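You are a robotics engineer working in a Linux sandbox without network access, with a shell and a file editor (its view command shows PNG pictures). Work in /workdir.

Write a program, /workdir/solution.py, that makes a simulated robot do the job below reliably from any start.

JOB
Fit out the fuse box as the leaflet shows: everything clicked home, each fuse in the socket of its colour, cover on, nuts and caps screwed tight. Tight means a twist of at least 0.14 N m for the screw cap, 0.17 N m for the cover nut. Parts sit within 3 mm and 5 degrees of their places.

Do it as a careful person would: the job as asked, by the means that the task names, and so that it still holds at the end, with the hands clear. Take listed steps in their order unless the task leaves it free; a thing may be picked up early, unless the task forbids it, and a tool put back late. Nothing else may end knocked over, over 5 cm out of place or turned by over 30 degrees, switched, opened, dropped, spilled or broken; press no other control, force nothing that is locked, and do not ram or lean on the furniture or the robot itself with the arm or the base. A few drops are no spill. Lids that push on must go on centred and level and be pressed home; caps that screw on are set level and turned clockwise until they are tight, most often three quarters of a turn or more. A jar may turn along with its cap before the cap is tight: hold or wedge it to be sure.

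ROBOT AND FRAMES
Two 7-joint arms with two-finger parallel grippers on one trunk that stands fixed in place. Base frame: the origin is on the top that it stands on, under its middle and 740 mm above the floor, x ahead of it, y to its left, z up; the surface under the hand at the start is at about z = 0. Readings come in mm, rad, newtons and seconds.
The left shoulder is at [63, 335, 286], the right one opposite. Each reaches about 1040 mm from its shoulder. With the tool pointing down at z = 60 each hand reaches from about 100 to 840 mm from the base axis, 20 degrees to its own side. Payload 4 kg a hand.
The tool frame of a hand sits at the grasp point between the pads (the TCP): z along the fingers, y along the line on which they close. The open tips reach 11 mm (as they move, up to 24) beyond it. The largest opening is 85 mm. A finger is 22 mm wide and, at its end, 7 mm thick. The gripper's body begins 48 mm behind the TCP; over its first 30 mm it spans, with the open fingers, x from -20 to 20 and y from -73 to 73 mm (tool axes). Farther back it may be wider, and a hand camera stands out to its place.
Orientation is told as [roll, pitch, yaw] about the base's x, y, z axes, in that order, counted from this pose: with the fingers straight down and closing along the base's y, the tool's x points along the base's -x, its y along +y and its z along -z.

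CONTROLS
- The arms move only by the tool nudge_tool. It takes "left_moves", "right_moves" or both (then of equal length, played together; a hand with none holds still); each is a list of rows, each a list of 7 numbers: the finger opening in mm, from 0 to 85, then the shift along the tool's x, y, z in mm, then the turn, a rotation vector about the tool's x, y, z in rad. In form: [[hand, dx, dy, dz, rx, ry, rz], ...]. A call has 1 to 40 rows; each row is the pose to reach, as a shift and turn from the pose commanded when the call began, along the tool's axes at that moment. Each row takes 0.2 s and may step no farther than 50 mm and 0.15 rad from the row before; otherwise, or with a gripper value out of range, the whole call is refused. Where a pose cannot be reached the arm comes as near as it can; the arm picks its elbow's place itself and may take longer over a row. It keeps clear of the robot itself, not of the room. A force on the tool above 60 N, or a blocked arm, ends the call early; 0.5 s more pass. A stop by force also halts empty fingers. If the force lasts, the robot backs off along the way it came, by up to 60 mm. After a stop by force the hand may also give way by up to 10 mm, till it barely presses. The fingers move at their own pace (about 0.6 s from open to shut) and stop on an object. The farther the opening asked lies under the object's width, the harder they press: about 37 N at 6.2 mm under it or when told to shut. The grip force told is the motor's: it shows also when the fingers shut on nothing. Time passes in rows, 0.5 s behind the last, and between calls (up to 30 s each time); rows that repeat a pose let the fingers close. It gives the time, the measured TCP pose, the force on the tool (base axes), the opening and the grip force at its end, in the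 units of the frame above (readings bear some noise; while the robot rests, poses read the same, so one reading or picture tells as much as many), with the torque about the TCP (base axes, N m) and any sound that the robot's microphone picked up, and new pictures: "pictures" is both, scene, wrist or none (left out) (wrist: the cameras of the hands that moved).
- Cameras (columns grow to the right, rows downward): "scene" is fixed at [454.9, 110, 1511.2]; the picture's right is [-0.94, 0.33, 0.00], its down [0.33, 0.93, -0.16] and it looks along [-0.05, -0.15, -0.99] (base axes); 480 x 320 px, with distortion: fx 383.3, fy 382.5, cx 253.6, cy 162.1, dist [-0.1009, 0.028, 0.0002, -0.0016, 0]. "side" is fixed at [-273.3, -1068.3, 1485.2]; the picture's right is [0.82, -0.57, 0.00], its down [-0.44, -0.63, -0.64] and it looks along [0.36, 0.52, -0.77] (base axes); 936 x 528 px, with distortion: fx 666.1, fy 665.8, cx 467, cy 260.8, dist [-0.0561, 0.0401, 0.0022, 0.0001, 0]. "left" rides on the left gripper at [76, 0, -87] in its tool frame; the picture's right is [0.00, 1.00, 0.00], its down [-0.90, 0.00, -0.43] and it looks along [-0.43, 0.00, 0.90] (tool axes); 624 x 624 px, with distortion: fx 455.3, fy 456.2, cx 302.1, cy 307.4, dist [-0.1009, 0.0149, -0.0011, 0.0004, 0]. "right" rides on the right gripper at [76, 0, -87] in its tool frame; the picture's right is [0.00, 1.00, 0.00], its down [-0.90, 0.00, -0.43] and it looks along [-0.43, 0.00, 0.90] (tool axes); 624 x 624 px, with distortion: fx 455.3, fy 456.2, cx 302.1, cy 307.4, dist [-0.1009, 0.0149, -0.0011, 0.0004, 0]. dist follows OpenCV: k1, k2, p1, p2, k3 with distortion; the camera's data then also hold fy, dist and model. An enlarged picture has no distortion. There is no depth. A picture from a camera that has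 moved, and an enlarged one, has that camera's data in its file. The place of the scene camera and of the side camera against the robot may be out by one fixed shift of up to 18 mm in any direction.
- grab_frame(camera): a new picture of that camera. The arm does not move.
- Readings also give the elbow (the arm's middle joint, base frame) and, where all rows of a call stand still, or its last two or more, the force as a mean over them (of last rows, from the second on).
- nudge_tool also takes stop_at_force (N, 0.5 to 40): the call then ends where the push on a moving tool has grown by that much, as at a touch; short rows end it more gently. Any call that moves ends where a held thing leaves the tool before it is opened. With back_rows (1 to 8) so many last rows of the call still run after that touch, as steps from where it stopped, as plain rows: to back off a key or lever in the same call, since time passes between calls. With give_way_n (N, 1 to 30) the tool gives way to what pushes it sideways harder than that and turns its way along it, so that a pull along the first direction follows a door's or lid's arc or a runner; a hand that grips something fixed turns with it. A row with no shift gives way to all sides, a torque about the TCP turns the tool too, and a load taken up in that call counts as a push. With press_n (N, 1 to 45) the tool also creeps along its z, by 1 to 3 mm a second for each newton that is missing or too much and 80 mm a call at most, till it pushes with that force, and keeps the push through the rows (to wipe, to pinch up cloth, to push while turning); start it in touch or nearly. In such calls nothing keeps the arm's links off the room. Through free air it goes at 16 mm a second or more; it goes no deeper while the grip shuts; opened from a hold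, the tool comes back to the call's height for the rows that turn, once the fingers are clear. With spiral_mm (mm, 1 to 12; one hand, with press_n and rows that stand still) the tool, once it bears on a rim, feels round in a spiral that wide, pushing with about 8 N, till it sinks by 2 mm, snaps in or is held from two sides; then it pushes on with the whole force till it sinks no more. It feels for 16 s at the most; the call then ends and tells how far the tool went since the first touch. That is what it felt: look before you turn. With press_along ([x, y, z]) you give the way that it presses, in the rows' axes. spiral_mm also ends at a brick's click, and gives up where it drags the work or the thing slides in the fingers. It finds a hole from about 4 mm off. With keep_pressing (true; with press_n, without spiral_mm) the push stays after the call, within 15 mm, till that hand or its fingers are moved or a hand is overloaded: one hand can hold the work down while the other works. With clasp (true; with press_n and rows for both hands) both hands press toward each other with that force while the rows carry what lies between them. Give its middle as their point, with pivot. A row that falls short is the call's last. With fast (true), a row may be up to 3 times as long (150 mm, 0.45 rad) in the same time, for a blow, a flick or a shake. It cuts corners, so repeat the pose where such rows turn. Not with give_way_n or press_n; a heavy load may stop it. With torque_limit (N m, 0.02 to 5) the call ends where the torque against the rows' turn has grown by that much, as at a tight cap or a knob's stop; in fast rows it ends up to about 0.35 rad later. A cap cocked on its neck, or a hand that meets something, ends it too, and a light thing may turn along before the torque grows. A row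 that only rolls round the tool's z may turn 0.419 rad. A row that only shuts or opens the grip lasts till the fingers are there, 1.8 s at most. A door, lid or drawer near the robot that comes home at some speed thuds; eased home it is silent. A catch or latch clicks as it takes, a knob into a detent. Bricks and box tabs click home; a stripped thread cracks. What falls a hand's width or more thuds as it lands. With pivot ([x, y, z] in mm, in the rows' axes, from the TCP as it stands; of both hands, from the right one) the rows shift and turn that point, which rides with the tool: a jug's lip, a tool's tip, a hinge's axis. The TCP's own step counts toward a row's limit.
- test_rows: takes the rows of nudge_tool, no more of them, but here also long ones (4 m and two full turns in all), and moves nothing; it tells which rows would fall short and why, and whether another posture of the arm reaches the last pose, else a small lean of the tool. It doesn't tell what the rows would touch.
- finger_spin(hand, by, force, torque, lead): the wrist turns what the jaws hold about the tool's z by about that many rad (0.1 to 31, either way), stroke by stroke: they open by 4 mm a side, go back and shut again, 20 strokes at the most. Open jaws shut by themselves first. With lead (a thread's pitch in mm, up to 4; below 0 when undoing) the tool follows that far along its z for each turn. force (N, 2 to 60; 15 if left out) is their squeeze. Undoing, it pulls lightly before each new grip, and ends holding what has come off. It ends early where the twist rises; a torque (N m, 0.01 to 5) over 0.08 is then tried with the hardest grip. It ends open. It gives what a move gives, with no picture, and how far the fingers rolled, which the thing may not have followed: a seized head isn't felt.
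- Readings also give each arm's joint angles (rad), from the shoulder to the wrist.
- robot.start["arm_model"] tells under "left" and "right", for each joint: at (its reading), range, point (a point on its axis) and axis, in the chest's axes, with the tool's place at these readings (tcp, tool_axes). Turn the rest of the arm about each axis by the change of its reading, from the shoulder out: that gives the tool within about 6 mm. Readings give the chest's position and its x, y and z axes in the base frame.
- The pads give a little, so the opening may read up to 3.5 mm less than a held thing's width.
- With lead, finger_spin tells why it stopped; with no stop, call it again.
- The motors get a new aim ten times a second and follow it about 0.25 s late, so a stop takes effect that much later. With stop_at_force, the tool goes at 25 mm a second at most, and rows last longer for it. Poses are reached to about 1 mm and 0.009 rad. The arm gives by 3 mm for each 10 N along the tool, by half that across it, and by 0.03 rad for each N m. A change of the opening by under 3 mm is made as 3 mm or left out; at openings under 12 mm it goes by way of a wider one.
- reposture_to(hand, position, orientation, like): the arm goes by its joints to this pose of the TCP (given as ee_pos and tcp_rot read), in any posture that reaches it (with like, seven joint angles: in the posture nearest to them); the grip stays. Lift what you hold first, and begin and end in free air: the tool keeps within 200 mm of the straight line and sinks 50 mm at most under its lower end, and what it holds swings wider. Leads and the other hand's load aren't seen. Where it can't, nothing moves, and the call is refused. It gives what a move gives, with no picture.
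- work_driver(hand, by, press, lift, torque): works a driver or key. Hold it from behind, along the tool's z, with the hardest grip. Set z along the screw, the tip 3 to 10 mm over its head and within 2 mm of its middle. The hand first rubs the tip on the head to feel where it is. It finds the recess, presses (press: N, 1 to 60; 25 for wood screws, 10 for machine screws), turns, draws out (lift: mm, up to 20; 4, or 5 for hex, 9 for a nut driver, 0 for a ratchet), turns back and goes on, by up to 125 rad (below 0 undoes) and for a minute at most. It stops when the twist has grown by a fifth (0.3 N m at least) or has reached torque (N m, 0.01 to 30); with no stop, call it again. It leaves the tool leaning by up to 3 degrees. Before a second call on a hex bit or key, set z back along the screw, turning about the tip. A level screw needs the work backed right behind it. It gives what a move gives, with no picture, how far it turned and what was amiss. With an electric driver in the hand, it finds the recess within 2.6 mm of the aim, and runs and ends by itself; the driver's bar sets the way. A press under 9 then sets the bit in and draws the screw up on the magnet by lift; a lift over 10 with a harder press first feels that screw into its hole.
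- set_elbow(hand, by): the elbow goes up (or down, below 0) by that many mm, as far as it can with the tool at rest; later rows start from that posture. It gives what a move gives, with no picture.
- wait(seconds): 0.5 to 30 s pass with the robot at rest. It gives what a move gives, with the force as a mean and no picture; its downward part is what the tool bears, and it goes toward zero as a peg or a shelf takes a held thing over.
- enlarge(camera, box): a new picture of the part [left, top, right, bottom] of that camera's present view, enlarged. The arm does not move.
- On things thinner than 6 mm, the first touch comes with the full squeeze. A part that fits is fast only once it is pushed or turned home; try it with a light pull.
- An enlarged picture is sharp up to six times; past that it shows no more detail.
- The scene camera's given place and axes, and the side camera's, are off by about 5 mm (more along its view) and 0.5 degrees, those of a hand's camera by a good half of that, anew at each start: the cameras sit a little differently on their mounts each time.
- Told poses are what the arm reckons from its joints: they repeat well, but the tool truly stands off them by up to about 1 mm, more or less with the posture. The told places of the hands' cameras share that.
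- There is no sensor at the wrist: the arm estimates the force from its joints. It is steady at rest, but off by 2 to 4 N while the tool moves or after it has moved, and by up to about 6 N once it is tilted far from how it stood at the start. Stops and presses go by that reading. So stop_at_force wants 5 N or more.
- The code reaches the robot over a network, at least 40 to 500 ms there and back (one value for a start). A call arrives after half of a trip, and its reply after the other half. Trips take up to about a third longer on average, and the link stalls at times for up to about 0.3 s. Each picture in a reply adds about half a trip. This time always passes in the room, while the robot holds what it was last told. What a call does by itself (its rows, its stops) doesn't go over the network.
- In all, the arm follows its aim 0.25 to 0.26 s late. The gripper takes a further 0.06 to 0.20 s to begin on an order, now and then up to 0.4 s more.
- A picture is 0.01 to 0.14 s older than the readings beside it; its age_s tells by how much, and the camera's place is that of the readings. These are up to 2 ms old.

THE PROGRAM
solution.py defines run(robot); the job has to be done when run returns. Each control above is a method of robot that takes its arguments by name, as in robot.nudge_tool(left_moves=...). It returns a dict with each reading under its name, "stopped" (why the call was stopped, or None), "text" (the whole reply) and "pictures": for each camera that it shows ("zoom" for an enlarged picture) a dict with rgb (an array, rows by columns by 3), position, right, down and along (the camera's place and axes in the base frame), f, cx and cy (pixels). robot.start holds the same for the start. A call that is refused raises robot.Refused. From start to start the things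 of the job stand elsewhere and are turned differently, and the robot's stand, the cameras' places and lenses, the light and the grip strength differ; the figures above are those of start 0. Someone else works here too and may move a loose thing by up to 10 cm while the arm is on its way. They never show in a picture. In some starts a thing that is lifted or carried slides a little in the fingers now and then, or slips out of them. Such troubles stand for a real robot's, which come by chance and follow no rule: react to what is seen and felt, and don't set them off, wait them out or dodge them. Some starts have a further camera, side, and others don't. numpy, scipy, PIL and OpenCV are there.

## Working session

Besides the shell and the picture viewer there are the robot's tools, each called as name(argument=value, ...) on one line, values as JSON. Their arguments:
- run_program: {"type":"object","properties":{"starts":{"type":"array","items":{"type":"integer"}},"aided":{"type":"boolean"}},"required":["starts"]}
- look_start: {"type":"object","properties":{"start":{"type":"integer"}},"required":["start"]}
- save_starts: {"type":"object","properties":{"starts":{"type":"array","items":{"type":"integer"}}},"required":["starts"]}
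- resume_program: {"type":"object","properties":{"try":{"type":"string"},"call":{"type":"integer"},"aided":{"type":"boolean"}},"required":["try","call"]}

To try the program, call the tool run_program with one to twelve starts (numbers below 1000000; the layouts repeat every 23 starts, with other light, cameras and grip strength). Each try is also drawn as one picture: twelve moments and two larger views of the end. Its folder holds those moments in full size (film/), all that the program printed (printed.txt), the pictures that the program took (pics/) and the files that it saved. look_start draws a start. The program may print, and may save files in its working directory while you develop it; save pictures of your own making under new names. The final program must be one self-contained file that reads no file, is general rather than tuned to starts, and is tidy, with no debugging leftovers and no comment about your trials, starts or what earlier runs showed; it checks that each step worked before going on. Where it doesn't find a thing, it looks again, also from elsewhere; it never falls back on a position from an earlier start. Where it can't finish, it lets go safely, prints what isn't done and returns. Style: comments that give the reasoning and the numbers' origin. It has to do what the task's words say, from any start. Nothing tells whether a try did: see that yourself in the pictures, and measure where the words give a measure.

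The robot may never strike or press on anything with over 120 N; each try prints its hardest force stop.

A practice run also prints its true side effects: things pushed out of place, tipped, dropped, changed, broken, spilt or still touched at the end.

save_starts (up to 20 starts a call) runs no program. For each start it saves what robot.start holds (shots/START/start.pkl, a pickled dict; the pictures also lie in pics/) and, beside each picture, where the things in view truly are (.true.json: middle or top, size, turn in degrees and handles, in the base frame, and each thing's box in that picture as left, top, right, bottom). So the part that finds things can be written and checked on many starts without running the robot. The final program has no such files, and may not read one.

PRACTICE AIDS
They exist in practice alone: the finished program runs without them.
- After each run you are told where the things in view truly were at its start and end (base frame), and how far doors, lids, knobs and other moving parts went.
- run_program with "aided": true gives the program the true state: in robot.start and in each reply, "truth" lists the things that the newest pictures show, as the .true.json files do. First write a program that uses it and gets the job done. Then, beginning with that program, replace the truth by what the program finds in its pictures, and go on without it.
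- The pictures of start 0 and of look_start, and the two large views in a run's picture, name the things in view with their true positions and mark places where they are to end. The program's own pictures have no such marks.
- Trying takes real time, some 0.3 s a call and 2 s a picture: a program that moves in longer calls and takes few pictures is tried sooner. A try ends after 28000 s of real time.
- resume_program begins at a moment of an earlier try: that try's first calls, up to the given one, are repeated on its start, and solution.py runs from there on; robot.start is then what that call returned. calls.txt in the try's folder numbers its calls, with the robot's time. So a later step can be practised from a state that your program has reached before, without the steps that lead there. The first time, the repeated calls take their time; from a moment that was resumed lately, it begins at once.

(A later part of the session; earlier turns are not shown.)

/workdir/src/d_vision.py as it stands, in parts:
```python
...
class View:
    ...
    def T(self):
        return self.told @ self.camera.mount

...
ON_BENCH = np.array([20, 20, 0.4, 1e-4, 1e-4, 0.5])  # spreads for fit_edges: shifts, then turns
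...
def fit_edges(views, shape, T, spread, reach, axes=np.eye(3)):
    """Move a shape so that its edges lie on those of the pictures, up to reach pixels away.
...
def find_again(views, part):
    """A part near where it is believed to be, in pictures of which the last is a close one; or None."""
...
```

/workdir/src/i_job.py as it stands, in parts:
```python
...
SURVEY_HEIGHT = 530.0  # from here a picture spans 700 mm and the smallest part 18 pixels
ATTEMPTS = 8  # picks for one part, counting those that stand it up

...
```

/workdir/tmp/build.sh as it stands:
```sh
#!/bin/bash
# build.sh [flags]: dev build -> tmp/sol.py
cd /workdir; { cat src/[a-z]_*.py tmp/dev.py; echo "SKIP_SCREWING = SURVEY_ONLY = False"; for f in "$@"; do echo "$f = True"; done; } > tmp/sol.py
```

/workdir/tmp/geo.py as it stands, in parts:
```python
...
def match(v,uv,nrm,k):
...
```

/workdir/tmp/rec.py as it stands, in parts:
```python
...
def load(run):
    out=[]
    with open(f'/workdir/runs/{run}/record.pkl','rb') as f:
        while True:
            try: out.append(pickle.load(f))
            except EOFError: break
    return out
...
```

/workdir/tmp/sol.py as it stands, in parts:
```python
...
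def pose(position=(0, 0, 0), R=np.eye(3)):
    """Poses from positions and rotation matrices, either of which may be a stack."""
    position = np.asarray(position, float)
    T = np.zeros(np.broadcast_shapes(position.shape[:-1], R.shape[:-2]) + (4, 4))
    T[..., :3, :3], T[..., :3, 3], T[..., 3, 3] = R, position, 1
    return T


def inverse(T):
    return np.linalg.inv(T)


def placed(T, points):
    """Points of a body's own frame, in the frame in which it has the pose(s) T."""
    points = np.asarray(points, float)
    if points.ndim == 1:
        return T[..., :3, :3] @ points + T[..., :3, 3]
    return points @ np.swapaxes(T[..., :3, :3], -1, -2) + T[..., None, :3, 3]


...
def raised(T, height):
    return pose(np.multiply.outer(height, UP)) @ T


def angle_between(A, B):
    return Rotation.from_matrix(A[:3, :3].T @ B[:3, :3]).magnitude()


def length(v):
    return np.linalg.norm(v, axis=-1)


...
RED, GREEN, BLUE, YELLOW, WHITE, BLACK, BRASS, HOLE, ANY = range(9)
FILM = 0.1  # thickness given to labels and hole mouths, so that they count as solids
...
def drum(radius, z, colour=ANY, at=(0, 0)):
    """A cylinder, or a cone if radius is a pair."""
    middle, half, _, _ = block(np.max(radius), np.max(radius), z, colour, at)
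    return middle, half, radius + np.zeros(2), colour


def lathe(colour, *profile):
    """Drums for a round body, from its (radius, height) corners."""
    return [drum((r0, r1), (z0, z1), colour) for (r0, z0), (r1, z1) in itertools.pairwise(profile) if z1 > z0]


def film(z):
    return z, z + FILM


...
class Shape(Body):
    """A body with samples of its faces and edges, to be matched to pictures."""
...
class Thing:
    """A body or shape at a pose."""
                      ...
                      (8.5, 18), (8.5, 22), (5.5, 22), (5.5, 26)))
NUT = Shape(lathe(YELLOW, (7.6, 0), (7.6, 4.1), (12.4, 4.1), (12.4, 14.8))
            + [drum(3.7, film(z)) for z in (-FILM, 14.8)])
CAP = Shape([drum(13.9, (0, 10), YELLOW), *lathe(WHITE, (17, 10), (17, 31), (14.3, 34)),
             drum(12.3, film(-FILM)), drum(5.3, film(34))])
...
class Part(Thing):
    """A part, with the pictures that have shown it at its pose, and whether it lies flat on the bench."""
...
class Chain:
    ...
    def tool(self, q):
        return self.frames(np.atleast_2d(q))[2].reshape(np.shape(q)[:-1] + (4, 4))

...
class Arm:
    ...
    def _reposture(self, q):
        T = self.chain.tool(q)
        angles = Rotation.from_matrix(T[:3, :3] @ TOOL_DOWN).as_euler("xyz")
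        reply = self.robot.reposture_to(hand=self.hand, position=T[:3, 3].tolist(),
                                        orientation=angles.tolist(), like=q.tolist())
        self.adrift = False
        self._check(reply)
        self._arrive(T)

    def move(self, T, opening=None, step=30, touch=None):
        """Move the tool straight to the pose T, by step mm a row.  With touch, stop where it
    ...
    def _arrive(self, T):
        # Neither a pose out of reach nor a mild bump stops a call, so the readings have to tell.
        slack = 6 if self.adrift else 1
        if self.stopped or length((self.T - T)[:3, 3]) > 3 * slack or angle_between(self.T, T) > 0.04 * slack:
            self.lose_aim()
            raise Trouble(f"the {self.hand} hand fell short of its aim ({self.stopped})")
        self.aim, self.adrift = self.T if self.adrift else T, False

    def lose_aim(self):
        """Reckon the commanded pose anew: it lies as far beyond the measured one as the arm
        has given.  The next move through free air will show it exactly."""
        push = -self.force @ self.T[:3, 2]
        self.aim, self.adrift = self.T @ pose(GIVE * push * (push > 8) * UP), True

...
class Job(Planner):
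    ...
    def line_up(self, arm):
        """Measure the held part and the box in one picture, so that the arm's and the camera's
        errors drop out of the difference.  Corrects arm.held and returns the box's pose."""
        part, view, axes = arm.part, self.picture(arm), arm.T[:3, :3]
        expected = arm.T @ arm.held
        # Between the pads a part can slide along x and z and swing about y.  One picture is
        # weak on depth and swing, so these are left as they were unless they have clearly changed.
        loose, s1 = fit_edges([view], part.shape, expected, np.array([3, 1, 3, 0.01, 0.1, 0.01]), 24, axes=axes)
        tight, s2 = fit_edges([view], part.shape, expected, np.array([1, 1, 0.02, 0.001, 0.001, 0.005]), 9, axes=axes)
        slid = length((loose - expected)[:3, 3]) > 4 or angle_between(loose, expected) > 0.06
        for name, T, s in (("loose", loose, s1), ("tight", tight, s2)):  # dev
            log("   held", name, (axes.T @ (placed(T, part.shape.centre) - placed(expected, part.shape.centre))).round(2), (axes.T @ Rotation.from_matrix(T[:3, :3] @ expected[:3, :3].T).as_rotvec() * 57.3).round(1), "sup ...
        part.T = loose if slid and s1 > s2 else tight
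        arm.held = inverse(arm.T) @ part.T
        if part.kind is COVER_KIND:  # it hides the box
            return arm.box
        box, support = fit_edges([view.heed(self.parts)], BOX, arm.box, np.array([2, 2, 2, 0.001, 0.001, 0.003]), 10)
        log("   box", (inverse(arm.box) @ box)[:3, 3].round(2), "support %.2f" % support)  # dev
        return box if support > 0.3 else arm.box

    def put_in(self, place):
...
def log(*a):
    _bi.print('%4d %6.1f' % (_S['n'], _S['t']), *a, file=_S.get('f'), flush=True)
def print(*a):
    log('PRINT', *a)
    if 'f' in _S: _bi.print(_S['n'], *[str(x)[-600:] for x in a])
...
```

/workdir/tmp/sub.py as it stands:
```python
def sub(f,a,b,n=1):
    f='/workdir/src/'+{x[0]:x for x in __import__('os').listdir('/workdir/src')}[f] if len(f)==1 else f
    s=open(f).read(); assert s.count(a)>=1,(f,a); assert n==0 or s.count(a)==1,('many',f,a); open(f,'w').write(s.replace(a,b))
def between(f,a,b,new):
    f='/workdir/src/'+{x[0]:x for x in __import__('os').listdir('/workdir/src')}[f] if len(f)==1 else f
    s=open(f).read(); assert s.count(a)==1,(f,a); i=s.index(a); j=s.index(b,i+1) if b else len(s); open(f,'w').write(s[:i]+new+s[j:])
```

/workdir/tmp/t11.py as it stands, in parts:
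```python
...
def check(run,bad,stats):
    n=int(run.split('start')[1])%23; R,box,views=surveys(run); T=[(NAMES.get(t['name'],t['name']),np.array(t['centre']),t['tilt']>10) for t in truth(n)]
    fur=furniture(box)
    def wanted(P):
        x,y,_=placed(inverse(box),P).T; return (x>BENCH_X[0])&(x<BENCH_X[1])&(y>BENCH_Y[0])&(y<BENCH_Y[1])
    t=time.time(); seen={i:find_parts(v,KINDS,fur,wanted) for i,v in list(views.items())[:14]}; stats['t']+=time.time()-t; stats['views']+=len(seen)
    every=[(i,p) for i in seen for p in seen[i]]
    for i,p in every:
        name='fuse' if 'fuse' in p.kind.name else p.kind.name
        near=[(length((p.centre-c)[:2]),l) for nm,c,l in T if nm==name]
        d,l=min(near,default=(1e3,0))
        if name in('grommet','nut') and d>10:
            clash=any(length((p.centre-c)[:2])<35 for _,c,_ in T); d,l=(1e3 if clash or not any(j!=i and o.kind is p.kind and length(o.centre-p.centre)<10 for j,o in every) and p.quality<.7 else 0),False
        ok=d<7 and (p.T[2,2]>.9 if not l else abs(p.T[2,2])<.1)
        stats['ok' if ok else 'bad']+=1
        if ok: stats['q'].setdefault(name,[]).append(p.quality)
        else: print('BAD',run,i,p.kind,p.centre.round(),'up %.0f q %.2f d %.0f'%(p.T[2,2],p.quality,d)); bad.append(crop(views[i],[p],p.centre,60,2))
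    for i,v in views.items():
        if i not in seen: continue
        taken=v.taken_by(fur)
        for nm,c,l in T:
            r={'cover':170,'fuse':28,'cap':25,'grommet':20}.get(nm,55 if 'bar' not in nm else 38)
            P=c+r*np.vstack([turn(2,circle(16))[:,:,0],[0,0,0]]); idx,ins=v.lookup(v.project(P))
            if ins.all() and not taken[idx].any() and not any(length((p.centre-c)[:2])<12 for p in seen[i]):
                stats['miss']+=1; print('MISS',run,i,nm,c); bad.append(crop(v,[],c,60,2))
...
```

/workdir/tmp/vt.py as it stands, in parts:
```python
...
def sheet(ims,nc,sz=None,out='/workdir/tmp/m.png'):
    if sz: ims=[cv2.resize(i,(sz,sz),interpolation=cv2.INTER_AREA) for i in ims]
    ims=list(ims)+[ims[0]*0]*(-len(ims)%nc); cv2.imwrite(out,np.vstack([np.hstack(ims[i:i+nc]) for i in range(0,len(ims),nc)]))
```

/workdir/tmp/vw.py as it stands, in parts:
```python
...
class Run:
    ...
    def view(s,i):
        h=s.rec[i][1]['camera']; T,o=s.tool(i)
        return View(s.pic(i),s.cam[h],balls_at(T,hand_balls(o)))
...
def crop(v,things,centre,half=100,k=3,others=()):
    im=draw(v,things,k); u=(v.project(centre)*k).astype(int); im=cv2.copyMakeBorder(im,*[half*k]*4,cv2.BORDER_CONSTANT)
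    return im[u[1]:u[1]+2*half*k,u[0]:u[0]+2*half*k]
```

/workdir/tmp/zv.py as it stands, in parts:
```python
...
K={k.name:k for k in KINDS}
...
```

```bash
cd /workdir/tmp; cat t27.py | head -30; cat rec.py; cat > t34.py <<'E'
"""held fits on recorded runs with the current models"""
from zv import *
import re,glob
rows=[]
for run in sys.argv[1:]:
    R=Run(run); kind=None; ims=[]
    for line in R.text.splitlines():
        m=re.match(r' *(\d+) +[\d.]+ STEP (.*) real',line)
        if m: kind=K[m[2]]
        m=re.match(r' *(\d+) +[\d.]+ +held loose',line)
        if m:
            i=int(m[1]); v=R.view(i); T,o=R.tool(i); best=None; axes=T[:3,:3]
            for g in kind.grips:
                if g.fits:
                    E=T@inverse(g.T); L,s=fit_edges([v],kind.shape,E,np.array([3,1,3,.01,.1,.01]),24,axes=axes)
                    if best is None or s>best[0]: best=s,L,E
            s,L,E=best; d=axes.T@(placed(L,kind.shape.centre)-placed(E,kind.shape.centre)); r=axes.T@Rotation.from_matrix(L[:3,:3]@E[:3,:3].T).as_rotvec()*57.3
            Tt,s2=fit_edges([v],kind.shape,E,np.array([1,1,.02,.001,.001,.005]),9,axes=axes); d2=axes.T@(Tt-E)[:3,3]
            rows.append((kind.name,run,i,R.rec[i][1]['camera'][0],d,r[1],s,d2[:2],s2))
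for r in sorted(rows,key=lambda r:r[0]): print('%-12.12s %s %4d %s'%r[:4],r[4],'%.1f s %.2f | tight'%r[5:7],r[7],'%.2f'%r[8])
E
python t34.py 019_start20 020_start8 020_start10 020_start12 020_start13
```

```text
import sys,glob,os; sys.path.insert(0,'/workdir/tmp')
from rec import load
import numpy as np
for d in sorted(glob.glob('/workdir/runs/*')):
    run=os.path.basename(d)
    if len(sys.argv)>1 and run<sys.argv[1] or not os.path.exists(d+'/record.pkl'): continue
    try: rec=load(run)
    except Exception as e: print(run,'x'); continue
    out=[]; held={}; n=0
    for i,(name,k,r) in enumerate(rec):
        if not isinstance(r,dict) or 'left_opening' not in r: continue
        for h in('left','right'):
            mv=k.get(h+'_moves'); w=r[h+'_opening']
            if mv and mv[-1][0]==0 and h not in held and w>5: held[h]=(r['time_s'],w,np.array(r[h+'_ee_pos'])); n+=1
            elif h in held and (mv and mv[-1][0]>0 or name=='finger_spin'): del held[h]
            elif h in held and (abs(w-held[h][1])>3 or 'left the tool' in (r.get('stopped') or '')):
                out.append('grip#%d w%.0f +%.1fs %s at %s from %s'%(n,held[h][1],r['time_s']-held[h][0],name[:5],np.round(r[h+'_ee_pos']),held[h][2].round())); del held[h]
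    if n: print(run,n,'grips',out)
import pickle, sys, numpy as np, cv2
def load(run):
    out=[]
    with open(f'/workdir/runs/{run}/record.pkl','rb') as f:
        while True:
            try: out.append(pickle.load(f))
            except EOFError: break
    return out
def pic(reply, cam):
    p=dict(reply['pictures'][cam]); p['rgb']=cv2.imdecode(p['rgb'], cv2.IMREAD_UNCHANGED); return p
def show(rec,a,b):
    for i in range(a,min(b+1,len(rec))):
        name,k,r=rec[i]
        hand='left' if (k.get('hand')=='left' or 'left_moves' in k or k.get('camera')=='left') else 'right'
        kk={x:(('%d rows last %s'%(len(v),np.round(v[-1],2).tolist())) if x.endswith('_moves') else np.round(v,2).tolist() if isinstance(v,list) else v) for x,v in k.items() if x not in('like','hand','camera')}
        if isinstance(r,str): print(i,name,hand,kk,'REFUSED',r); continue
        if name in('grab_frame','enlarge'): print(i,name,hand); continue
        print(i,name[:5],hand,kk,'\n      t',r.get('time_s'),'pos',r.get(hand+'_ee_pos'),'rot',r.get(hand+'_tcp_rot'),'F',r.get(hand+'_force'),'open',r.get(hand+'_opening'),r.get(hand+'_finger_force'),'|',r.get('stopped'),r.get('heard'))
if __name__=='__main__':
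    show(load(sys.argv[1]),int(sys.argv[2]),int(sys.argv[3]))
bell transfo 020_start13  402 r [ 0.48 -0.41  5.8 ] 1.5 s 0.64 | tight [2.95 1.42] 0.42
blue fuse    020_start13  490 l [0.34 0.38 0.32] 0.0 s 0.73 | tight [0.54 0.58] 0.69
cap          020_start13  590 l [-0.02  0.15  0.33] -1.4 s 0.75 | tight [0.57 0.22] 0.61
cap          020_start13  613 r [ 0.09 -0.37 -0.28] -0.9 s 0.85 | tight [ 0.05 -0.42] 0.79
cap          020_start13  650 l [-0.32  0.17  0.16] -0.9 s 0.86 | tight [0.02 0.17] 0.77
cap          020_start13  675 r [ 0.23 -0.39 -0.53] -0.9 s 0.79 | tight [ 0.03 -0.38] 0.73
cover        020_start13  529 l [ 0.16 -0.05 -0.58] -0.0 s 0.77 | tight [0.04 0.15] 0.54
earth bar    020_start10  138 r [-1.21  0.29  0.36] -2.0 s 0.68 | tight [-0.26  0.32] 0.55
earth bar    020_start10  147 r [-1.36  0.23  0.45] -2.5 s 0.66 | tight [-0.19  0.27] 0.50
earth bar    020_start13  158 r [-0.47 -0.7   0.26] 1.3 s 0.72 | tight [-0.15 -0.66] 0.67
earth-leakag 020_start13  274 r [-0.08 -0.39  1.18] -0.3 s 0.74 | tight [-0.06 -0.44] 0.53
green fuse   020_start13  423 l [0.95 0.41 2.47] 0.3 s 0.73 | tight [2.35 0.3 ] 0.53
green fuse   020_start13  446 l [ 0.6   0.36 -0.32] -0.5 s 0.75 | tight [0.56 0.36] 0.77
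grommet      020_start8   50 r [-0.19 -0.22 -0.75] 0.3 s 0.66 | tight [-0.67 -0.28] 0.66
grommet      020_start10   52 r [ 0.54  0.32 -0.61] 0.3 s 0.57 | tight [0.13 0.29] 0.55
grommet      020_start10   71 r [ 0.57  0.29 -0.17] 0.5 s 0.63 | tight [0.38 0.26] 0.62
grommet      020_start10  103 r [ 0.72  0.4  -0.75] -0.1 s 0.61 | tight [0.29 0.4 ] 0.58
grommet      020_start12   44 l [-0.1   0.29 -0.71] 0.2 s 0.65 | tight [-0.57  0.28] 0.58
grommet      020_start12   65 r [ 0.78  0.12 -0.51] 0.7 s 0.62 | tight [0.28 0.09] 0.62
grommet      020_start13   46 r [ 0.64 -0.46 -0.63] 0.3 s 0.61 | tight [ 0.18 -0.5 ] 0.56
grommet      020_start13   78 r [ 0.12 -0.52 -0.74] 0.2 s 0.62 | tight [-0.35 -0.61] 0.54
grommet      020_start13  111 r [-0.41 -0.4   0.13] 0.3 s 0.62 | tight [-0.35 -0.41] 0.63
main switch  020_start13  240 r [-0.51 -0.68  1.37] -0.2 s 0.79 | tight [-0.22 -0.51] 0.60
neutral bar  020_start13  206 r [ 0.73 -0.67  3.31] 1.0 s 0.74 | tight [ 2.21 -0.3 ] 0.51
nut          020_start13  548 l [-0.57  0.24  2.57] 3.3 s 0.73 | tight [0.66 0.22] 0.48
nut          020_start13  569 l [-0.88  0.53  2.68] -1.3 s 0.75 | tight [1.32 0.74] 0.56
red fuse     020_start13  468 r [-0.47 -0.33  0.57] -0.1 s 0.70 | tight [-0.06 -0.66] 0.59
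timer        020_start13  312 r [ 2.76 -1.43  4.44] -1.4 s 0.36 | tight [-0.06 -0.14] 0.25
timer        020_start13  336 r [ 0.21 -0.31  4.92] -0.8 s 0.73 | tight [1.54 0.82] 0.38
yellow fuse  020_start13  509 l [0.27 0.4  0.48] -0.1 s 0.79 | tight [0.55 0.39] 0.75
```

```bash
cd /workdir/tmp; cat zv.py; cat > t35.py <<'E'
from zv import *
R=Run('020_start13'); k=K['nut']; ims=[]
for i in (548,569):
    v=R.view(i); T,o=R.tool(i); g=[g for g in k.grips if g.fits][0]; E=T@inverse(g.T); axes=T[:3,:3]
    L,s=fit_edges([v],k.shape,E,np.array([3,1,3,.01,.001,.01]),24,axes=axes); print(axes.T@(L-E)[:3,3],s)
    v.smooth=np.clip(v.smooth*1.3,0,255)
    ims+=[crop(v,[Thing(k.shape,L)],placed(E,k.shape.centre),70,3)]
for i in (540,542):
    v=R.view(i); P=Part(k,pose((208,55,0))); p=find_again([v],P); print(p.quality,p.centre); L,s=fit_edges([v],k.shape,p.T,np.array([3,3,4,.001,.001,.01]),8); print(L[:3,3],s); ims+=[crop(v,[p],p.centre,70,3)]
sheet(ims,4,360)
E
python t35.py
```

```text
from vw import *
import ast
def zoomview(R,i):
    """view for the enlarge call after grab_frame i"""
    h=R.rec[i][1]['camera']; p=pic(R.rec[i+1][2],'zoom'); p['position']=R.pic(i)['position']; p.setdefault('fy',p['f']); p['dist']=[0.]*5
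    cam=Camera(); cam.mount=R.cam[h].mount; cam.wood_tints=list(R.cam[h].wood_tints)*3
    v=View(p,cam,np.zeros((0,4))); return v
def sets(run):
    R=Run(run); out={}
    for m in re.finditer(r'POSE (.*?) (\d) (\[\[.*\]\])',R.text): out[m[1],int(m[2])]=dict(T=np.array(ast.literal_eval(m[3])),calls=[],R=R)
    for m in re.finditer(r'(\d+) +[\d.]+ VIEW (.*?) (\d) ',R.text): out[m[2],int(m[3])]['calls'].append(int(m[1]))
    return {k:v for k,v in out.items() if v['calls']}
K={k.name:k for k in KINDS}
if __name__=='__main__':
    S={**sets('021_start13'),**sets('021_start3')}; ims=[]
    for key,s in S.items():
        if not any(a in key[0] for a in sys.argv[1:]): continue
        vs=[s['R'].view(i) for i in s['calls']]; sh=K[key[0]].shape
        T,sup=fit_edges(vs,sh,s['T'],np.array([5,5,2,.1,.1,.3]),12); print(key,sup,placed(T,sh.centre),T[:3,2])
        for i in s['calls']:
            z=zoomview(s['R'],i); 
            ims.append(cv2.resize(draw(z,[Thing(sh,T)],1,False)[150:-150,150:-150],(260,260),interpolation=cv2.INTER_AREA))
    print(z.size,z.focal); sheet(ims,4)
[-0.93  0.29  3.27] 0.6125
[-0.1   0.48  1.89] 0.6753246753246753
0.4268292682926829 [209.75  53.84   7.47]
[211.13  54.89  -5.43] 0.7654320987654321
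0.6989247311827957 [208.88  53.9    7.36]
[209.62  54.33  -1.48] 0.7472527472527473
```

View /workdir/tmp/m.png

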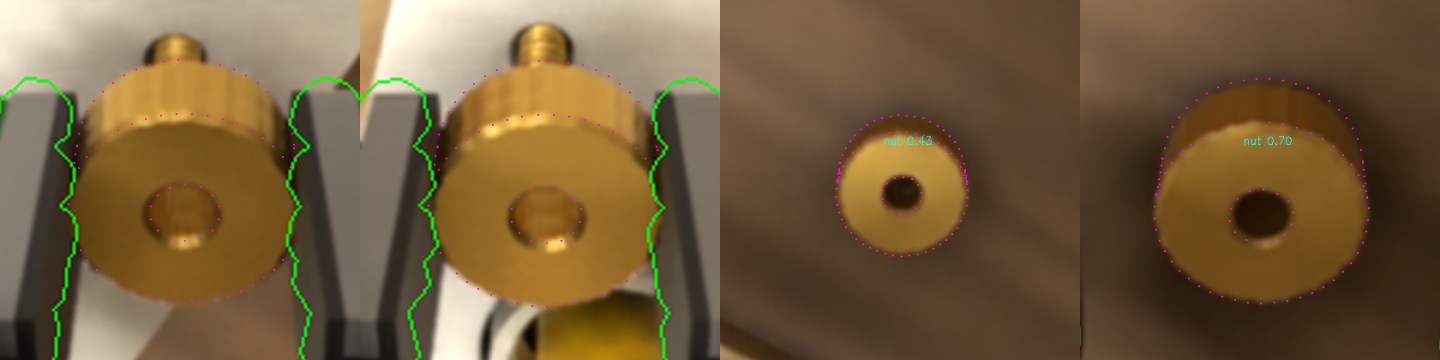

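```bash
cd /workdir/tmp; cat > t36.py <<'E'
from zv import *
k=K['nut']; data=[]
for tag,_,calls,name,T in pickle.load(open('bench1.pkl','rb')):
    if name=='nut':
        R=Run(calls[0][0]); data+=[(R.view(i),T) for _,i in calls]
R=Run('020_start13')
for i,c in ((540,(208,55)),(542,(208,55)),(561,(184,-8)),(563,(184,-8))):
    v=R.view(i); data.append((v,find_again([v],Part(k,pose((*c,0)))).T))
held=[]
for i in (548,569):
    T,o=R.tool(i); held.append((R.view(i),T@inverse([g for g in k.grips if g.fits][0].T),T[:3,:3]))
def make(p):
    r,rt,zl,zh,hole,rh,top=p
    return Shape(lathe(YELLOW,(rh,0),(rh,zl),(r,zl),(r,top-zh),(rt,top))+[drum(hole,film(z)) for z in (-FILM,top)]) if zh>0 else Shape(lathe(YELLOW,(rh,0),(rh,zl),(r,zl),(r,top))+[drum(hole,film(z)) for z in (-FILM,top)])
def ev(p):
    sh=make(p); s=[fit_edges([v],sh,T,ON_BENCH*[1,1,.5,1,1,1],4)[1] for v,T in data]
    h=[fit_edges([v],sh,E,np.array([2,1,2,.001,.001,.01]),12,axes=a) for v,E,a in held]
    print(p,'%.3f'%np.mean(s),np.round(s,2),[(a.T@(L-E)[:3,3],round(q,2)) for (L,q),(v,E,a) in zip(h,held)]); return np.mean(s)
ev((12.4,12.4,4.1,0,3.7,7.6,14.8))
for r in (12.1,11.9,11.7):
  for hole in (3.7,4): ev((r,r,4.1,0,hole,7.6,14.8))
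ev((11.9,11.9,4.6,0,3.9,7.6,14.8)); ev((11.9,11.9,4.6,0,3.9,7.6,14.3)); ev((11.9,11.9,4.1,0,3.9,7.6,14.3));ev((12.2,11.7,4.4,.8,3.9,7.6,14.8))
E
python t36.py
```

```text
(12.4, 12.4, 4.1, 0, 3.7, 7.6, 14.8) 0.647 [0.4  0.66 0.63 0.62 0.79 0.77 0.72 0.76 0.49 0.7  0.48 0.74] [(array([-0.5 ,  0.3 ,  2.74]), 0.65), (array([0.05, 0.49, 1.69]), 0.66)]
(12.1, 12.1, 4.1, 0, 3.7, 7.6, 14.8) 0.758 [0.84 0.78 0.75 0.75 0.65 0.77 0.78 0.76 0.72 0.74 0.84 0.71] [(array([-0.07,  0.51,  1.85]), 0.66), (array([1.18, 0.44, 0.19]), 0.63)]
(12.1, 12.1, 4.1, 0, 4, 7.6, 14.8) 0.720 [0.81 0.67 0.76 0.62 0.65 0.79 0.77 0.72 0.74 0.69 0.68 0.74] [(array([0.46, 0.24, 1.29]), 0.66), (array([0.49, 0.52, 0.69]), 0.71)]
(11.9, 11.9, 4.1, 0, 3.7, 7.6, 14.8) 0.757 [1.   0.64 0.78 0.78 0.62 0.79 0.75 0.7  0.9  0.56 0.93 0.64] [(array([0.68, 0.52, 0.82]), 0.64), (array([0.72, 0.19, 0.63]), 0.59)]
(11.9, 11.9, 4.1, 0, 4, 7.6, 14.8) 0.753 [1.   0.61 0.77 0.65 0.62 0.79 0.8  0.74 0.89 0.63 0.9  0.65] [(array([0.83, 0.44, 0.69]), 0.65), (array([0.79, 0.32, 0.28]), 0.68)]
(11.7, 11.7, 4.1, 0, 3.7, 7.6, 14.8) 0.739 [1.   0.61 0.76 0.67 0.66 0.82 0.7  0.7  0.88 0.54 0.95 0.58] [(array([ 1.5 ,  0.54, -0.29]), 0.65), (array([ 1.39,  0.21, -0.33]), 0.64)]
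(11.7, 11.7, 4.1, 0, 4, 7.6, 14.8) 0.725 [1.   0.59 0.76 0.62 0.63 0.78 0.72 0.7  0.85 0.55 0.91 0.58] [(array([ 1.62,  0.46, -0.4 ]), 0.62), (array([ 1.31,  0.35, -0.52]), 0.56)]
(11.9, 11.9, 4.6, 0, 3.9, 7.6, 14.8) 0.788 [1.   0.73 0.82 0.8  0.76 0.77 0.78 0.76 0.89 0.6  0.93 0.62] [(array([ 1.86,  0.24, -0.41]), 0.64), (array([ 1.84,  0.5 , -0.86]), 0.73)]
(11.9, 11.9, 4.6, 0, 3.9, 7.6, 14.3) 0.760 [1.   0.7  0.74 0.79 0.87 0.76 0.67 0.73 0.83 0.55 0.88 0.59] [(array([ 2.37,  0.21, -1.39]), 0.77), (array([ 2.42,  0.55, -1.89]), 0.76)]
(11.9, 11.9, 4.1, 0, 3.9, 7.6, 14.3) 0.786 [1.   0.68 0.8  0.73 0.81 0.82 0.8  0.83 0.9  0.56 0.92 0.59] [(array([-0.69, -0.09,  1.64]), 0.55), (array([ 1.84,  0.52, -1.35]), 0.72)]
(12.2, 11.7, 4.4, 0.8, 3.9, 7.6, 14.8) 0.775 [0.86 0.68 0.7  0.74 0.86 0.81 0.8  0.77 0.72 0.81 0.75 0.81] [(array([0.81, 0.21, 0.53]), 0.76), (array([0.73, 0.57, 0.09]), 0.84)]
```

```bash
cd /workdir/tmp; python rec.py 020_start13 314 320 | cut -c1-250; python rec.py 020_start13 424 430 | cut -c1-250; sed -n 237,330p ../runs/020_start13/log.txt | grep -v "spin\|plan\|look" | cut -c1-150
```

```text
314 nudge right {'right_moves': '11 rows last [0.0, -0.89, 0.14, 65.27, -0.0, -0.0, 0.0]', 'stop_at_force': 6} 
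      t 776.1 pos [327.1, -5.6, 105.7] rot [0.002, 0.009, -1.574] F [-0.8, 2.3, 1.5] open 44.8 38.9 | None None
315 nudge right {'right_moves': '1 rows last [0.0, 0.05, -0.47, 0.0, 0.01, 0.0, -0.0]'} 
      t 777.2 pos [326.8, -5.6, 105.0] rot [-0.007, 0.011, -1.576] F [-0.2, 1.3, 0.7] open 44.8 38.9 | None None
316 nudge right {'right_moves': '5 rows last [0.0, -0.21, 0.11, 13.78, 0.0, -0.0, -0.0]', 'stop_at_force': 6} 
      t 778.9 pos [326.0, -5.7, 99.3] rot [-0.007, 0.012, -1.574] F [-1.0, 1.8, 4.6] open 44.8 38.3 | stopped in row 4 (right hand): the force on the tool changed by as much as was asked; the commanded pose now lies on the row's line, as far along as
317 nudge right {'right_moves': '5 rows last [0.0, 0.0, 0.0, 0.0, 0.0, 0.0, 0.0]', 'press_n': 28, 'spiral_mm': 3} 
      t 796.3 pos [325.3, -6.3, 99.0] rot [0.0, 0.024, -1.578] F [1.5, -0.9, 6.0] open 44.8 39.1 | None None
318 nudge right {'right_moves': '1 rows last [0.0, 0.01, 0.0, -0.5, 0.0, 0.0, -0.0]'} 
      t 797.3 pos [325.0, -6.4, 99.1] rot [0.0, 0.024, -1.578] F [2.2, -0.5, 3.8] open 44.8 38.7 | None None
319 nudge right {'right_moves': '5 rows last [0.0, 0.29, 0.0, -12.0, 0.0, 0.0, -0.0]', 'stop_at_force': 10} 
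      t 799.2 pos [323.2, -8.8, 107.3] rot [-0.01, 0.016, -1.576] F [0.1, 1.2, -2.9] open 44.8 38.7 | None None
320 nudge right {'right_moves': '4 rows last [0.0, 1.44, -0.9, -89.98, 0.0, 0.0, -0.0]'} 
      t 800.8 pos [322.9, -9.1, 197.7] rot [-0.01, 0.016, -1.576] F [0.8, 1.1, -0.2] open 44.8 38.6 | None None
424 nudge left {'left_moves': '1 rows last [0.0, -3.23, -0.65, 0.0, 0.0, -0.0, 0.0]'} 
      t 1025.0 pos [443.6, 102.0, 141.5] rot [0.0, -0.004, 0.0] F [1.4, -1.3, -1.5] open 20.3 38.9 | None None
425 nudge left {'left_moves': '6 rows last [0.0, 0.14, 0.07, 34.55, 0.0, 0.0, -0.0]', 'stop_at_force': 6} 
      t 1027.5 pos [442.4, 101.6, 110.7] rot [0.0, 0.002, 0.0] F [-1.3, -0.7, -0.4] open 20.3 38.7 | stopped in row 6 (left hand): the force on the tool changed by as much as was asked; the commanded pose now lies on the row's line, as far along as t
426 nudge left {'left_moves': '5 rows last [0.0, 0.0, 0.0, 0.0, 0.0, 0.0, 0.0]', 'press_n': 8, 'spiral_mm': 3} 
      t 1045.6 pos [439.8, 103.4, 100.6] rot [-0.028, -0.03, 0.032] F [3.6, -3.8, 9.0] open 20.3 39.3 | None None
427 nudge left {'left_moves': '1 rows last [0.0, -0.01, -0.01, -4.89, 0.0, -0.0, -0.0]'} 
      t 1046.6 pos [439.6, 103.4, 100.8] rot [-0.028, -0.028, 0.009] F [3.8, -6.9, -0.5] open 20.3 39.2 | None None
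428 nudge left {'left_moves': '5 rows last [0.0, -0.34, -0.34, -11.99, -0.0, 0.0, 0.0]', 'stop_at_force': 10} 
      t 1048.5 pos [437.9, 104.9, 112.8] rot [-0.021, -0.024, 0.009] F [2.5, -3.0, -0.8] open 20.3 38.8 | None None
429 nudge left {'left_moves': '1 rows last [0.0, -3.88, -1.89, -28.55, -0.03, 0.03, 0.0]'} 
      t 1049.5 pos [439.4, 105.6, 140.5] rot [0.012, 0.008, 0.009] F [1.4, -0.9, -1.0] open 20.3 38.7 | None None
430 repos left {'position': [398.06, 46.11, 199.12], 'orientation': [0.06, 0.1, 0.15]} 
      t 1051.9 pos [398.1, 46.1, 199.0] rot [0.057, 0.1, 0.147] F [0.5, -0.4, -1.2] open 20.3 38.6 | None None
 537 1242.1 STEP nut real 1947
 548 1260.8    held loose [-0.45  0.15  0.17] [-0.   3.6  0. ] support 0.84
 548 1260.8    held tight [0.14 0.05 0.  ] [ 0. -0.  0.] support 0.67
 548 1260.8    box [0.31 1.16 0.08] support 0.87
 552 1266.4    touch 75.0 [1.1 0.8] grip 24.8
 553 1268.3    pressed 75.0 [1.1 0.8] [-1.2 -0.6  4.7] {'None'}
 554 1330.3    rolled 14.3, tool 5.9 over home
 555 1403.4    rolled 30.0, tool 6.3 over home
 556 1455.4    rolled 37.9, tool 6.7 over home
 558 1457.0    check [ 1.7  0.6 -0.2] 0.000 support 0.83
 558 1457.0 STEP nut real 2355
 569 1476.0    held loose [-1.41  0.5   1.17] [-0.  -1.8 -0. ] support 0.81
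 569 1476.0    held tight [-0.33  0.49 -0.  ] [-0. -0.  0.] support 0.66
 569 1476.0    box [ 0.42  0.18 -0.  ] support 0.82
 573 1482.0    touch 75.3 [0.8 0.6] grip 24.8
 574 1483.8    pressed 75.3 [0.9 0.6] [0.6 0.  5. ] {'None'}
 575 1543.7    rolled 14.0, tool 5.0 over home
 576 1615.8    rolled 29.7, tool 3.2 over home
 577 1667.8    rolled 38.0, tool 2.4 over home
 579 1669.4    check [0.6 0.3 0.3] 0.000 support 0.95
 579 1669.4 STEP cap real 2805
 590 1688.5    held loose [ 0.16  0.15 -0.01] [ 0.1 -2.1 -0. ] support 0.59
 590 1688.5    held tight [-0.2   0.07  0.  ] [ 0. -0. -0.] support 0.41
 590 1688.5    box [ 0.32  0.96 -0.45] support 0.78
 594 1694.7    touch 71.9 [-0.3  0.2] grip 33.2
 595 1696.5    pressed 71.9 [-0.3  0.2] [-0.8  0.9  4.9] {'None'}
 596 1759.8    rolled 15.2, tool 3.9 over home
 597 1796.8    rolled 18.6, tool 2.0 over home
 599 1798.6    check [-0.2 -0.7  0.8] 0.000 support 0.52
 599 1798.6 STEP cap real 3024
 613 1826.2    held loose [-0.16 -0.4  -0.01] [-0.  -1.3  0. ] support 0.60
 613 1826.2    held tight [-0.3  -0.42  0.  ] [-0. -0. -0.] support 0.44
 613 1826.2    box [-0.03  1.05  0.11] support 0.92
 617 1833.3    touch 70.9 [-0.7  0.3] grip 33.6
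 618 1835.3    pressed 70.9 [-0.7  0.3] [-2.  -0.3  5.7] {'None'}
 619 1897.5    rolled 14.1, tool 3.4 over home
 620 1936.5    rolled 18.4, tool 2.9 over home
 622 1938.3    check [ 0.  -0.9  1. ] 0.000 support 0.65
 622 1938.3 STEP cap real 3193
 650 1995.1    held loose [-0.42  0.2   0.12] [-0.  -1.2  0. ] support 0.67
 650 1995.1    held tight [-0.32 -0.14 -0.  ] [-0. -0.  0.] support 0.42
 650 1995.1    box [0.97 0.94 0.57] support 0.89
 654 2001.4    touch 70.5 [-0.8  0.4] grip 33.9
 655 2003.2    pressed 70.5 [-0.8  0.4] [-4.6  1.1  5.2] {'None'}
 656 2069.3    rolled 17.6, tool 1.9 over home
 657 2093.6    rolled 18.9, tool 2.0 over home
 659 2095.5    check [-0.3  0.7  0.1] 0.000 support 0.55
 659 2095.5 STEP cap real 3393
 661 2098.1    refused: it found no way there; nothing moved
 675 2126.2    held loose [ 0.04 -0.37 -0.42] [-0.  -1.2  0. ] support 0.57
 675 2126.2    held tight [-0.32 -0.38 -0.  ] [-0. -0. -0.] support 0.45
 675 2126.2    box [ 0.33  1.14 -0.01] support 0.88
 679 2132.5    touch 71.1 [-0.   0.4] grip 33.6
 680 2134.3    pressed 71.0 [-0.   0.3] [-0.8  2.3  5.9] {'None'}
 681 2196.2    rolled 13.6, tool 4.8 over home
```

```bash
cd /workdir/tmp; python - <<'E'
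from sub import *
between('b','NUT = Shape(','CAP = Shape','''NUT = Shape(lathe(YELLOW, (7.6, 0), (7.6, 4.4), (12.2, 4.4), (12.2, 14), (11.7, 14.8))
            + [drum(3.9, film(z)) for z in (-FILM, 14.8)])
''')
between('i','        expected = arm.T @ arm.held\n','        arm.held = inverse(arm.T) @ part.T','''        expected = arm.T @ arm.held

        def fit(slide, depth, swing):
            T, support = fit_edges([view], part.shape, raised(expected, -slide),
                                   np.array([1.5, 1, depth, 0.001, swing, 0.005]), 12, axes)
            return support - swing, T

        # Between the pads a part can slide down and swing about y.  One picture is weak on both,
        # so it has to fit clearly better swung, and to have slid by over 1.5 mm.
        support, part.T = max((fit(slide, 2, swing) for slide in range(-4, 13, 4) for swing in (0.001, 0.12)),
                              key=lambda match: match[0])
        log("   held", (axes.T @ (part.centre - placed(expected, part.shape.centre))).round(2), (axes.T @ Rotation.from_matrix(part.T[:3, :3] @ expected[:3, :3].T).as_rotvec() * 57.3).round(1), "support %.2f" % support)  # dev
        if abs((part.T - expected)[2, 3]) < 1.5 and angle_between(part.T, expected) < 0.06:
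            support, part.T = fit(0, 0.02, 0.001)
            log("   tight", (axes.T @ (part.centre - placed(expected, part.shape.centre))).round(2), "support %.2f" % support)  # dev
''')
sub('g','''        self._arrive(T)
        return False
''','''        adrift = self.adrift and length(way[:3]) < 20  # a short move may have ended still in touch
        self._arrive(T)
        self.adrift = adrift
        return False
''')
sub('g','The next move through free air will show it exactly.','The next long move will show it exactly.')
E
bash build.sh; grep -n "" ../runs/020_start8/log.txt | sed -n 66,100p | cut -c1-170; python rec.py 020_start8 182 192 | cut -c1-220; cat t17.py | head -40
```

```text
66: 135  399.3    close look (array([ 4. , -0.5,  0. ]), 'up 0.0 quality 0.76')
67: 135  399.3 PRINT grommet: the grommet looks different from each side
68: 137  402.7   plan right [100. 120.   0.] lean 45 45 opening 41.0 cost 8.7 16.8
69: 142  422.0    refused: it found no way there; nothing moved
70: 147  429.5    close look (array([-0.1,  0.7, -0. ]), 'up 0.0 quality 0.60')
71: 149  431.8    last look [-0.5  0.1 -0. ] 0.003 support 0.47 colour 0.80
72: 158  455.7   plan right final lean 0 0 opening 41.0 cost 3.3 6.4
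73: 161  462.2    close look (array([-0.5,  0.8, -0.1]), 'up -1.0 quality 0.83')
74: 161  462.2   plan right [111. 114.  12.] lean 60 30 opening 41.0 cost 15.1 30.9
75: 165  497.9    close look (array([-1.9,  1.5,  0.1]), 'up 1.0 quality 0.69')
76: 165  497.9   plan right final lean 0 0 opening 41.0 cost 6.1 6.4
77: 168  508.3    close look (array([ 2.1, -1.7, -0.1]), 'up -1.0 quality 0.85')
78: 168  508.3   plan right [111. 114.  12.] lean 60 30 opening 41.0 cost 15.1 30.9
79: 172  541.9    close look (array([-1.9,  2.2,  0.1]), 'up 1.0 quality 0.67')
80: 172  541.9 PRINT grommet: the grommet looks different from each side
81: 174  545.4   plan right final lean 0 0 opening 41.0 cost 7.0 7.3
82: 177  555.0    close look (array([ 1.6, -2. , -0.1]), 'up -1.0 quality 0.84')
83: 177  555.0   plan right [ 89. 126.  12.] lean 45 45 opening 41.0 cost 12.0 37.0
84: 181  589.5    close look (array([ 0.2, -0.2,  0. ]), 'up -1.0 quality 0.74')
85: 183  591.4    last look [-0.4  0.1 -0.2] 0.000 support 0.88 colour 0.93
86: 190  616.1 PRINT grommet: the right arm finds no clear way
87: 196  639.7   plan right [111. 114.  12.] lean 15 15 opening 41.0 cost 6.2 26.3
88: 199  659.6    close look (array([-1.4,  3.3, -0. ]), 'up -0.0 quality 0.71')
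89: 201  661.4    last look [ 0.   0.4 -0.1] 0.005 support 0.68 colour 0.67
90: 209  675.7 EXTRA
91: 211  679.5    box 180 [ 0.    0.   -0.01] [374.5  14.8  -0.1] support 0.86
92: 213  685.2    box 90 [-0. -0. -0.] [375.   14.5   0.1] support 0.92
93: 216  694.5    box 300 [-0. -0. -0.] [374.8  14.7   0.1] support 0.89
94: 216  694.5    mount [ 4.98  1.21 -2.81] [-1.  -0.8  0. ] box [374.8  14.6   0. ] -0.0052 misfit [-0.  -0.4 -0.3  0.4  0.2  0.1 -0.3  0.2  0.1 -0.2 -0.3 -0.2  0.5 -0.3
95: 216  694.5 PRINT Not done: grommet, grommet, earth bar, neutral bar, main switch, earth-leakage breaker, timer, bell transformer, green fuse, red fuse, blue fuse, yel
96: 218  700.8 PRINT END sim 701 real 1065
182 nudge right {'right_moves': '3 rows last [41.0, -0.2, -0.16, 82.36, -0.0, -0.0, 0.0]'} 
      t 591.4 pos [131.4, 112.0, 45.2] rot [-0.007, 0.786, -0.265] F [-1.1, -0.4, -1.2] open 41.5 0.1 | None None
183 grab_frame right
184 nudge right {'right_moves': '2 rows last [41.0, 0.21, 0.03, 27.88, -0.0, -0.0, -0.0]', 'stop_at_force': 8} 
      t 593.6 pos [112.2, 117.0, 25.9] rot [-0.005, 0.786, -0.265] F [0.5, -0.6, -0.2] open 41.5 0.0 | None None
185 nudge right {'right_moves': '1 rows last [0.0, 0.0, 0.0, 0.0, 0.0, 0.0, 0.0]'} 
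      t 595.2 pos [112.4, 116.8, 25.9] rot [-0.007, 0.785, -0.265] F [0.1, -0.6, -0.5] open 25.2 33.7 | None None
186 nudge right {'right_moves': '4 rows last [0.0, 77.58, -0.03, -78.22, 0.0, 0.0, 0.0]'} 
      t 596.8 pos [112.5, 117.4, 136.5] rot [-0.009, 0.784, -0.267] F [-1.1, 0.5, -3.8] open 25.2 33.9 | None None
187 nudge right {'right_moves': '2 rows last [0.0, 35.36, 0.0, -35.36, -0.0, -0.0, -0.0]'} 
      t 601.5 pos [112.5, 116.9, 186.6] rot [-0.007, 0.784, -0.265] F [-0.6, -1.0, -2.8] open 25.2 34.0 | None None
188 nudge right {'right_moves': '2 rows last [0.0, 35.36, 0.0, -35.36, -0.0, -0.0, -0.0]'} 
      t 606.2 pos [112.5, 117.3, 236.6] rot [0.004, 0.784, -0.258] F [-1.5, -0.6, -3.2] open 25.2 33.7 | None None
189 nudge right {'right_moves': '2 rows last [0.0, 35.36, 0.0, -35.36, -0.0, -0.0, -0.0]'} 
      t 610.7 pos [112.6, 117.0, 286.7] rot [0.004, 0.786, -0.26] F [-0.7, -0.3, -2.1] open 25.2 33.4 | None None
190 nudge right {'right_moves': '2 rows last [0.0, 35.36, 0.0, -35.36, -0.0, -0.0, -0.0]'} 
      t 616.1 pos [113.0, 117.0, 337.0] rot [0.002, 0.786, -0.26] F [-0.4, 0.3, -2.6] open 25.2 33.5 | None None
191 repos right {'position': [112.66, 123.39, 136.11], 'orientation': [-0.0, -0.79, -2.88]} 
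      t 632.5 pos [112.5, 123.8, 136.8] rot [0.0, -0.78, -2.885] F [-1.2, -0.8, -1.7] open 25.2 34.5 | None None
192 nudge right {'right_moves': '4 rows last [0.0, 72.12, -0.0, 72.12, -0.0, -0.0, 0.0]'} 
      t 634.0 pos [112.6, 124.2, 35.0] rot [0.002, -0.784, -2.883] F [-1.3, 0.1, -1.8] open 25.2 33.8 | None None
from fake import *
def setup(run,qs=None):
    from rec import load
    rec=load(run); box,parts,cols=pickle.load(open(f'/workdir/runs/{run}/layout.pkl','rb'))
    from rec import pic
    st=dict(rec[0][2]); st['pictures']={c:pic(st,c) for c in st['pictures']}
    r=Fake(st); j=r.job=Job(r); K={k.name:k for k in KINDS}
    j.box=box; j.furniture=furniture(box); j.parts=[Part(K[n],T,q) for n,T,q in parts]; j.socket_colours=cols
    for a in j.arms: a.box=box; r.q[a.hand]=PARKED.copy()
    for a in j.arms: a._read(r.reply()); a.aim=a.T
    return r,j
if __name__=='__main__':
    r,j=setup('018_start20'); k,g=j.steps()[0]; p=j.choose(k); pick,place,final=j.plan(p,g); arm=pick.arm
    print(p.centre,pick.q,pick.q_free,pick.free[-1][:3,3]); sp=j.spheres(arm)
    q=np.linspace(arm.q,pick.q_free,12); print(j.room_at(arm,q,sp).round(),arm.chain.tool(q)[:,:3,3].round().T)
    print([j.route(arm,pick.q_free,[]) is not None for _ in range(3)])
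```

```bash
cd /workdir/tmp; sed -i 's/find_parts(v,KINDS,fur,wanted)/find_parts(v.heed(fur),KINDS,wanted)/; s/taken=v.taken_by(fur)/taken=v.heed(fur).hidden_under>0/' t11.py; cat t10.py | head -30; sed -i 's/^ATTEMPTS = 8 /ATTEMPTS = 12 /' ../src/i_job.py; bash build.sh; (time OMP_NUM_THREADS=1 python t11.py '017_start[0-5]' > a.txt 2>&1; cp m.png m1.png) & (sleep 20; OMP_NUM_THREADS=1 python t11.py '017_start[6-9]' '017_start1?' '018_start20' > b.txt 2>&1; cp m.png m2.png); wait; cat a.txt b.txt
```

```text
from vw import *
import sol
def surveys(run):
    R=Run(run); box,parts,cols=pickle.load(open(f'/workdir/runs/{run}/layout.pkl','rb'))
    start=R.rec[0][2]; chains={h:Chain(start,h) for h in HANDS}
    views={}
    for i,(n,k,r) in enumerate(R.rec):
        if n=='grab_frame':
            h=k['camera']; j=i
            while isinstance(R.rec[j][2],str) or 'left_ee_pos' not in R.rec[j][2]: j-=1
            rr=R.rec[j][2]
            balls=np.vstack([MAST]+[np.hstack(chains[x].balls(np.array([rr[x+'_joint angles']]),hand_balls(rr[x+'_opening'])))[0] for x in HANDS])
            views[i]=View(R.pic(i),R.cam[h],balls)
    return R,box,views
if __name__=='__main__':
    K={k.name:k for k in KINDS}; ims=[]
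    for run,name,call in (('017_start0','yellow fuse',25),('017_start0','earth bar',None),('017_start2','green fuse',None),('017_start4','grommet',29),('017_start4','yellow fuse',31),('017_start9','grommet',20)):
        R,box,views=surveys(run); parts=pickle.load(open(f'/workdir/runs/{run}/layout.pkl','rb'))[1]
        n,T,q=min((p for p in parts if p[0]==name),key=lambda p:p[2]); p=Part(K[n],T,q)
        vis=[i for i,v in views.items() if v.open_to(p.centre[None])[0]]; print(run,name,vis)
        i=call if call in vis else vis[0] if not call else min(vis,key=lambda i:abs(i-call))
        ims.append(crop(views[i],[p],p.centre,70,3))
    sheet(ims,3)
BAD 017_start0 26 yellow fuse [203.  16.  25.] up 1 q 0.51 d 378
MISS 017_start0 30 fuse [ 226. -461.   25.]
MISS 017_start0 30 cap [ 304. -253.   17.]
BAD 017_start2 31 green fuse [508. -36.  10.] up 0 q 0.55 d 11
MISS 017_start2 35 cap [ 419. -396.   17.]
BAD 017_start3 26 nut [219.   8.   8.] up 1 q 0.57 d 1000
MISS 017_start3 26 fuse [215. -10.  25.]
BAD 017_start4 8 yellow fuse [ 605. -101.   10.] up 0 q 0.52 d 8
BAD 017_start4 31 neutral bar [354. -94.  32.] up 0 q 0.59 d 104
BAD 017_start4 40 yellow fuse [600. -94.  11.] up 0 q 0.56 d 2
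MISS 017_start4 34 grommet [ 62. 432.  13.]
MISS 017_start4 38 fuse [ 340. -281.   25.]
MISS 017_start4 38 fuse [355. -93.  25.]
{'ok': 265, 'bad': 6, 'miss': 7, 't': 272.70153617858887, 'views': 53}
{'bell transformer': [0.64, 0.73, 0.8], 'neutral bar': [0.69, 0.85, 0.95], 'earth bar': [0.69, 0.7, 0.88], 'cap': [0.51, 0.57, 0.71], 'nut': [0.59, 0.78, 0.88], 'grommet': [0.57, 0.62, 0.8], 'fuse': [0.51, 0.61, 0.75], 'cover': [0.91, 0.93, 0.97], 'timer': [0.79, 0.82, 0.89], 'earth-leakage breaker': [0.6, 0.63, 0.75], 'main switch': [0.74, 0.79, 0.89]}
BAD 017_start7 4 yellow fuse [ 161. -239.   10.] up -0 q 0.62 d 4
BAD 017_start7 24 yellow fuse [ 159. -241.   11.] up 0 q 0.69 d 7
BAD 017_start7 26 neutral bar [ 393. -359.   32.] up -0 q 0.59 d 111
MISS 017_start7 26 fuse [ 164. -236.   25.]
MISS 017_start7 26 main switch [ 295. -376.   18.]
MISS 017_start9 26 fuse [ 183. -173.   25.]
MISS 017_start9 26 fuse [ 165. -296.   25.]
MISS 017_start9 26 earth bar [ 365. -420.    7.]
BAD 018_start20 28 yellow fuse [  62. -144.   25.] up 1 q 0.54 d 253
BAD 018_start20 37 yellow fuse [ 382. -470.   11.] up 0 q 0.53 d 1
BAD 018_start20 44 main switch [ 130. -507.   41.] up 0 q 0.59 d 3
BAD 018_start20 44 nut [ 385. -467.    7.] up 1 q 0.74 d 1000
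MISS 018_start20 35 fuse [ 382. -471.   25.]
{'ok': 183, 'bad': 7, 'miss': 6, 't': 142.19937443733215, 'views': 37}
{'earth bar': [0.72, 0.77, 0.93], 'nut': [0.7, 0.77, 0.91], 'grommet': [0.53, 0.68, 0.78], 'fuse': [0.51, 0.66, 0.77], 'cap': [0.52, 0.58, 0.67], 'cover': [0.89, 0.9, 0.95], 'bell transformer': [0.71, 0.73, 0.76], 'earth-leakage breaker': [0.61, 0.71, 0.83], 'neutral bar': [0.65, 0.82, 0.95], 'timer': [0.82, 0.84, 0.9], 'main switch': [0.57, 0.64, 0.82]}
real	4m38.020s
user	4m36.565s
sys	0m0.513s
```

```bash
cd /workdir/tmp; python -c "
import cv2,numpy as np
a,b=cv2.imread('m1.png'),cv2.imread('m2.png'); print(a.shape,b.shape); cv2.imwrite('m.png',np.vstack([a,b]))"
```

```text
(720, 1440, 3) (720, 1440, 3)
```

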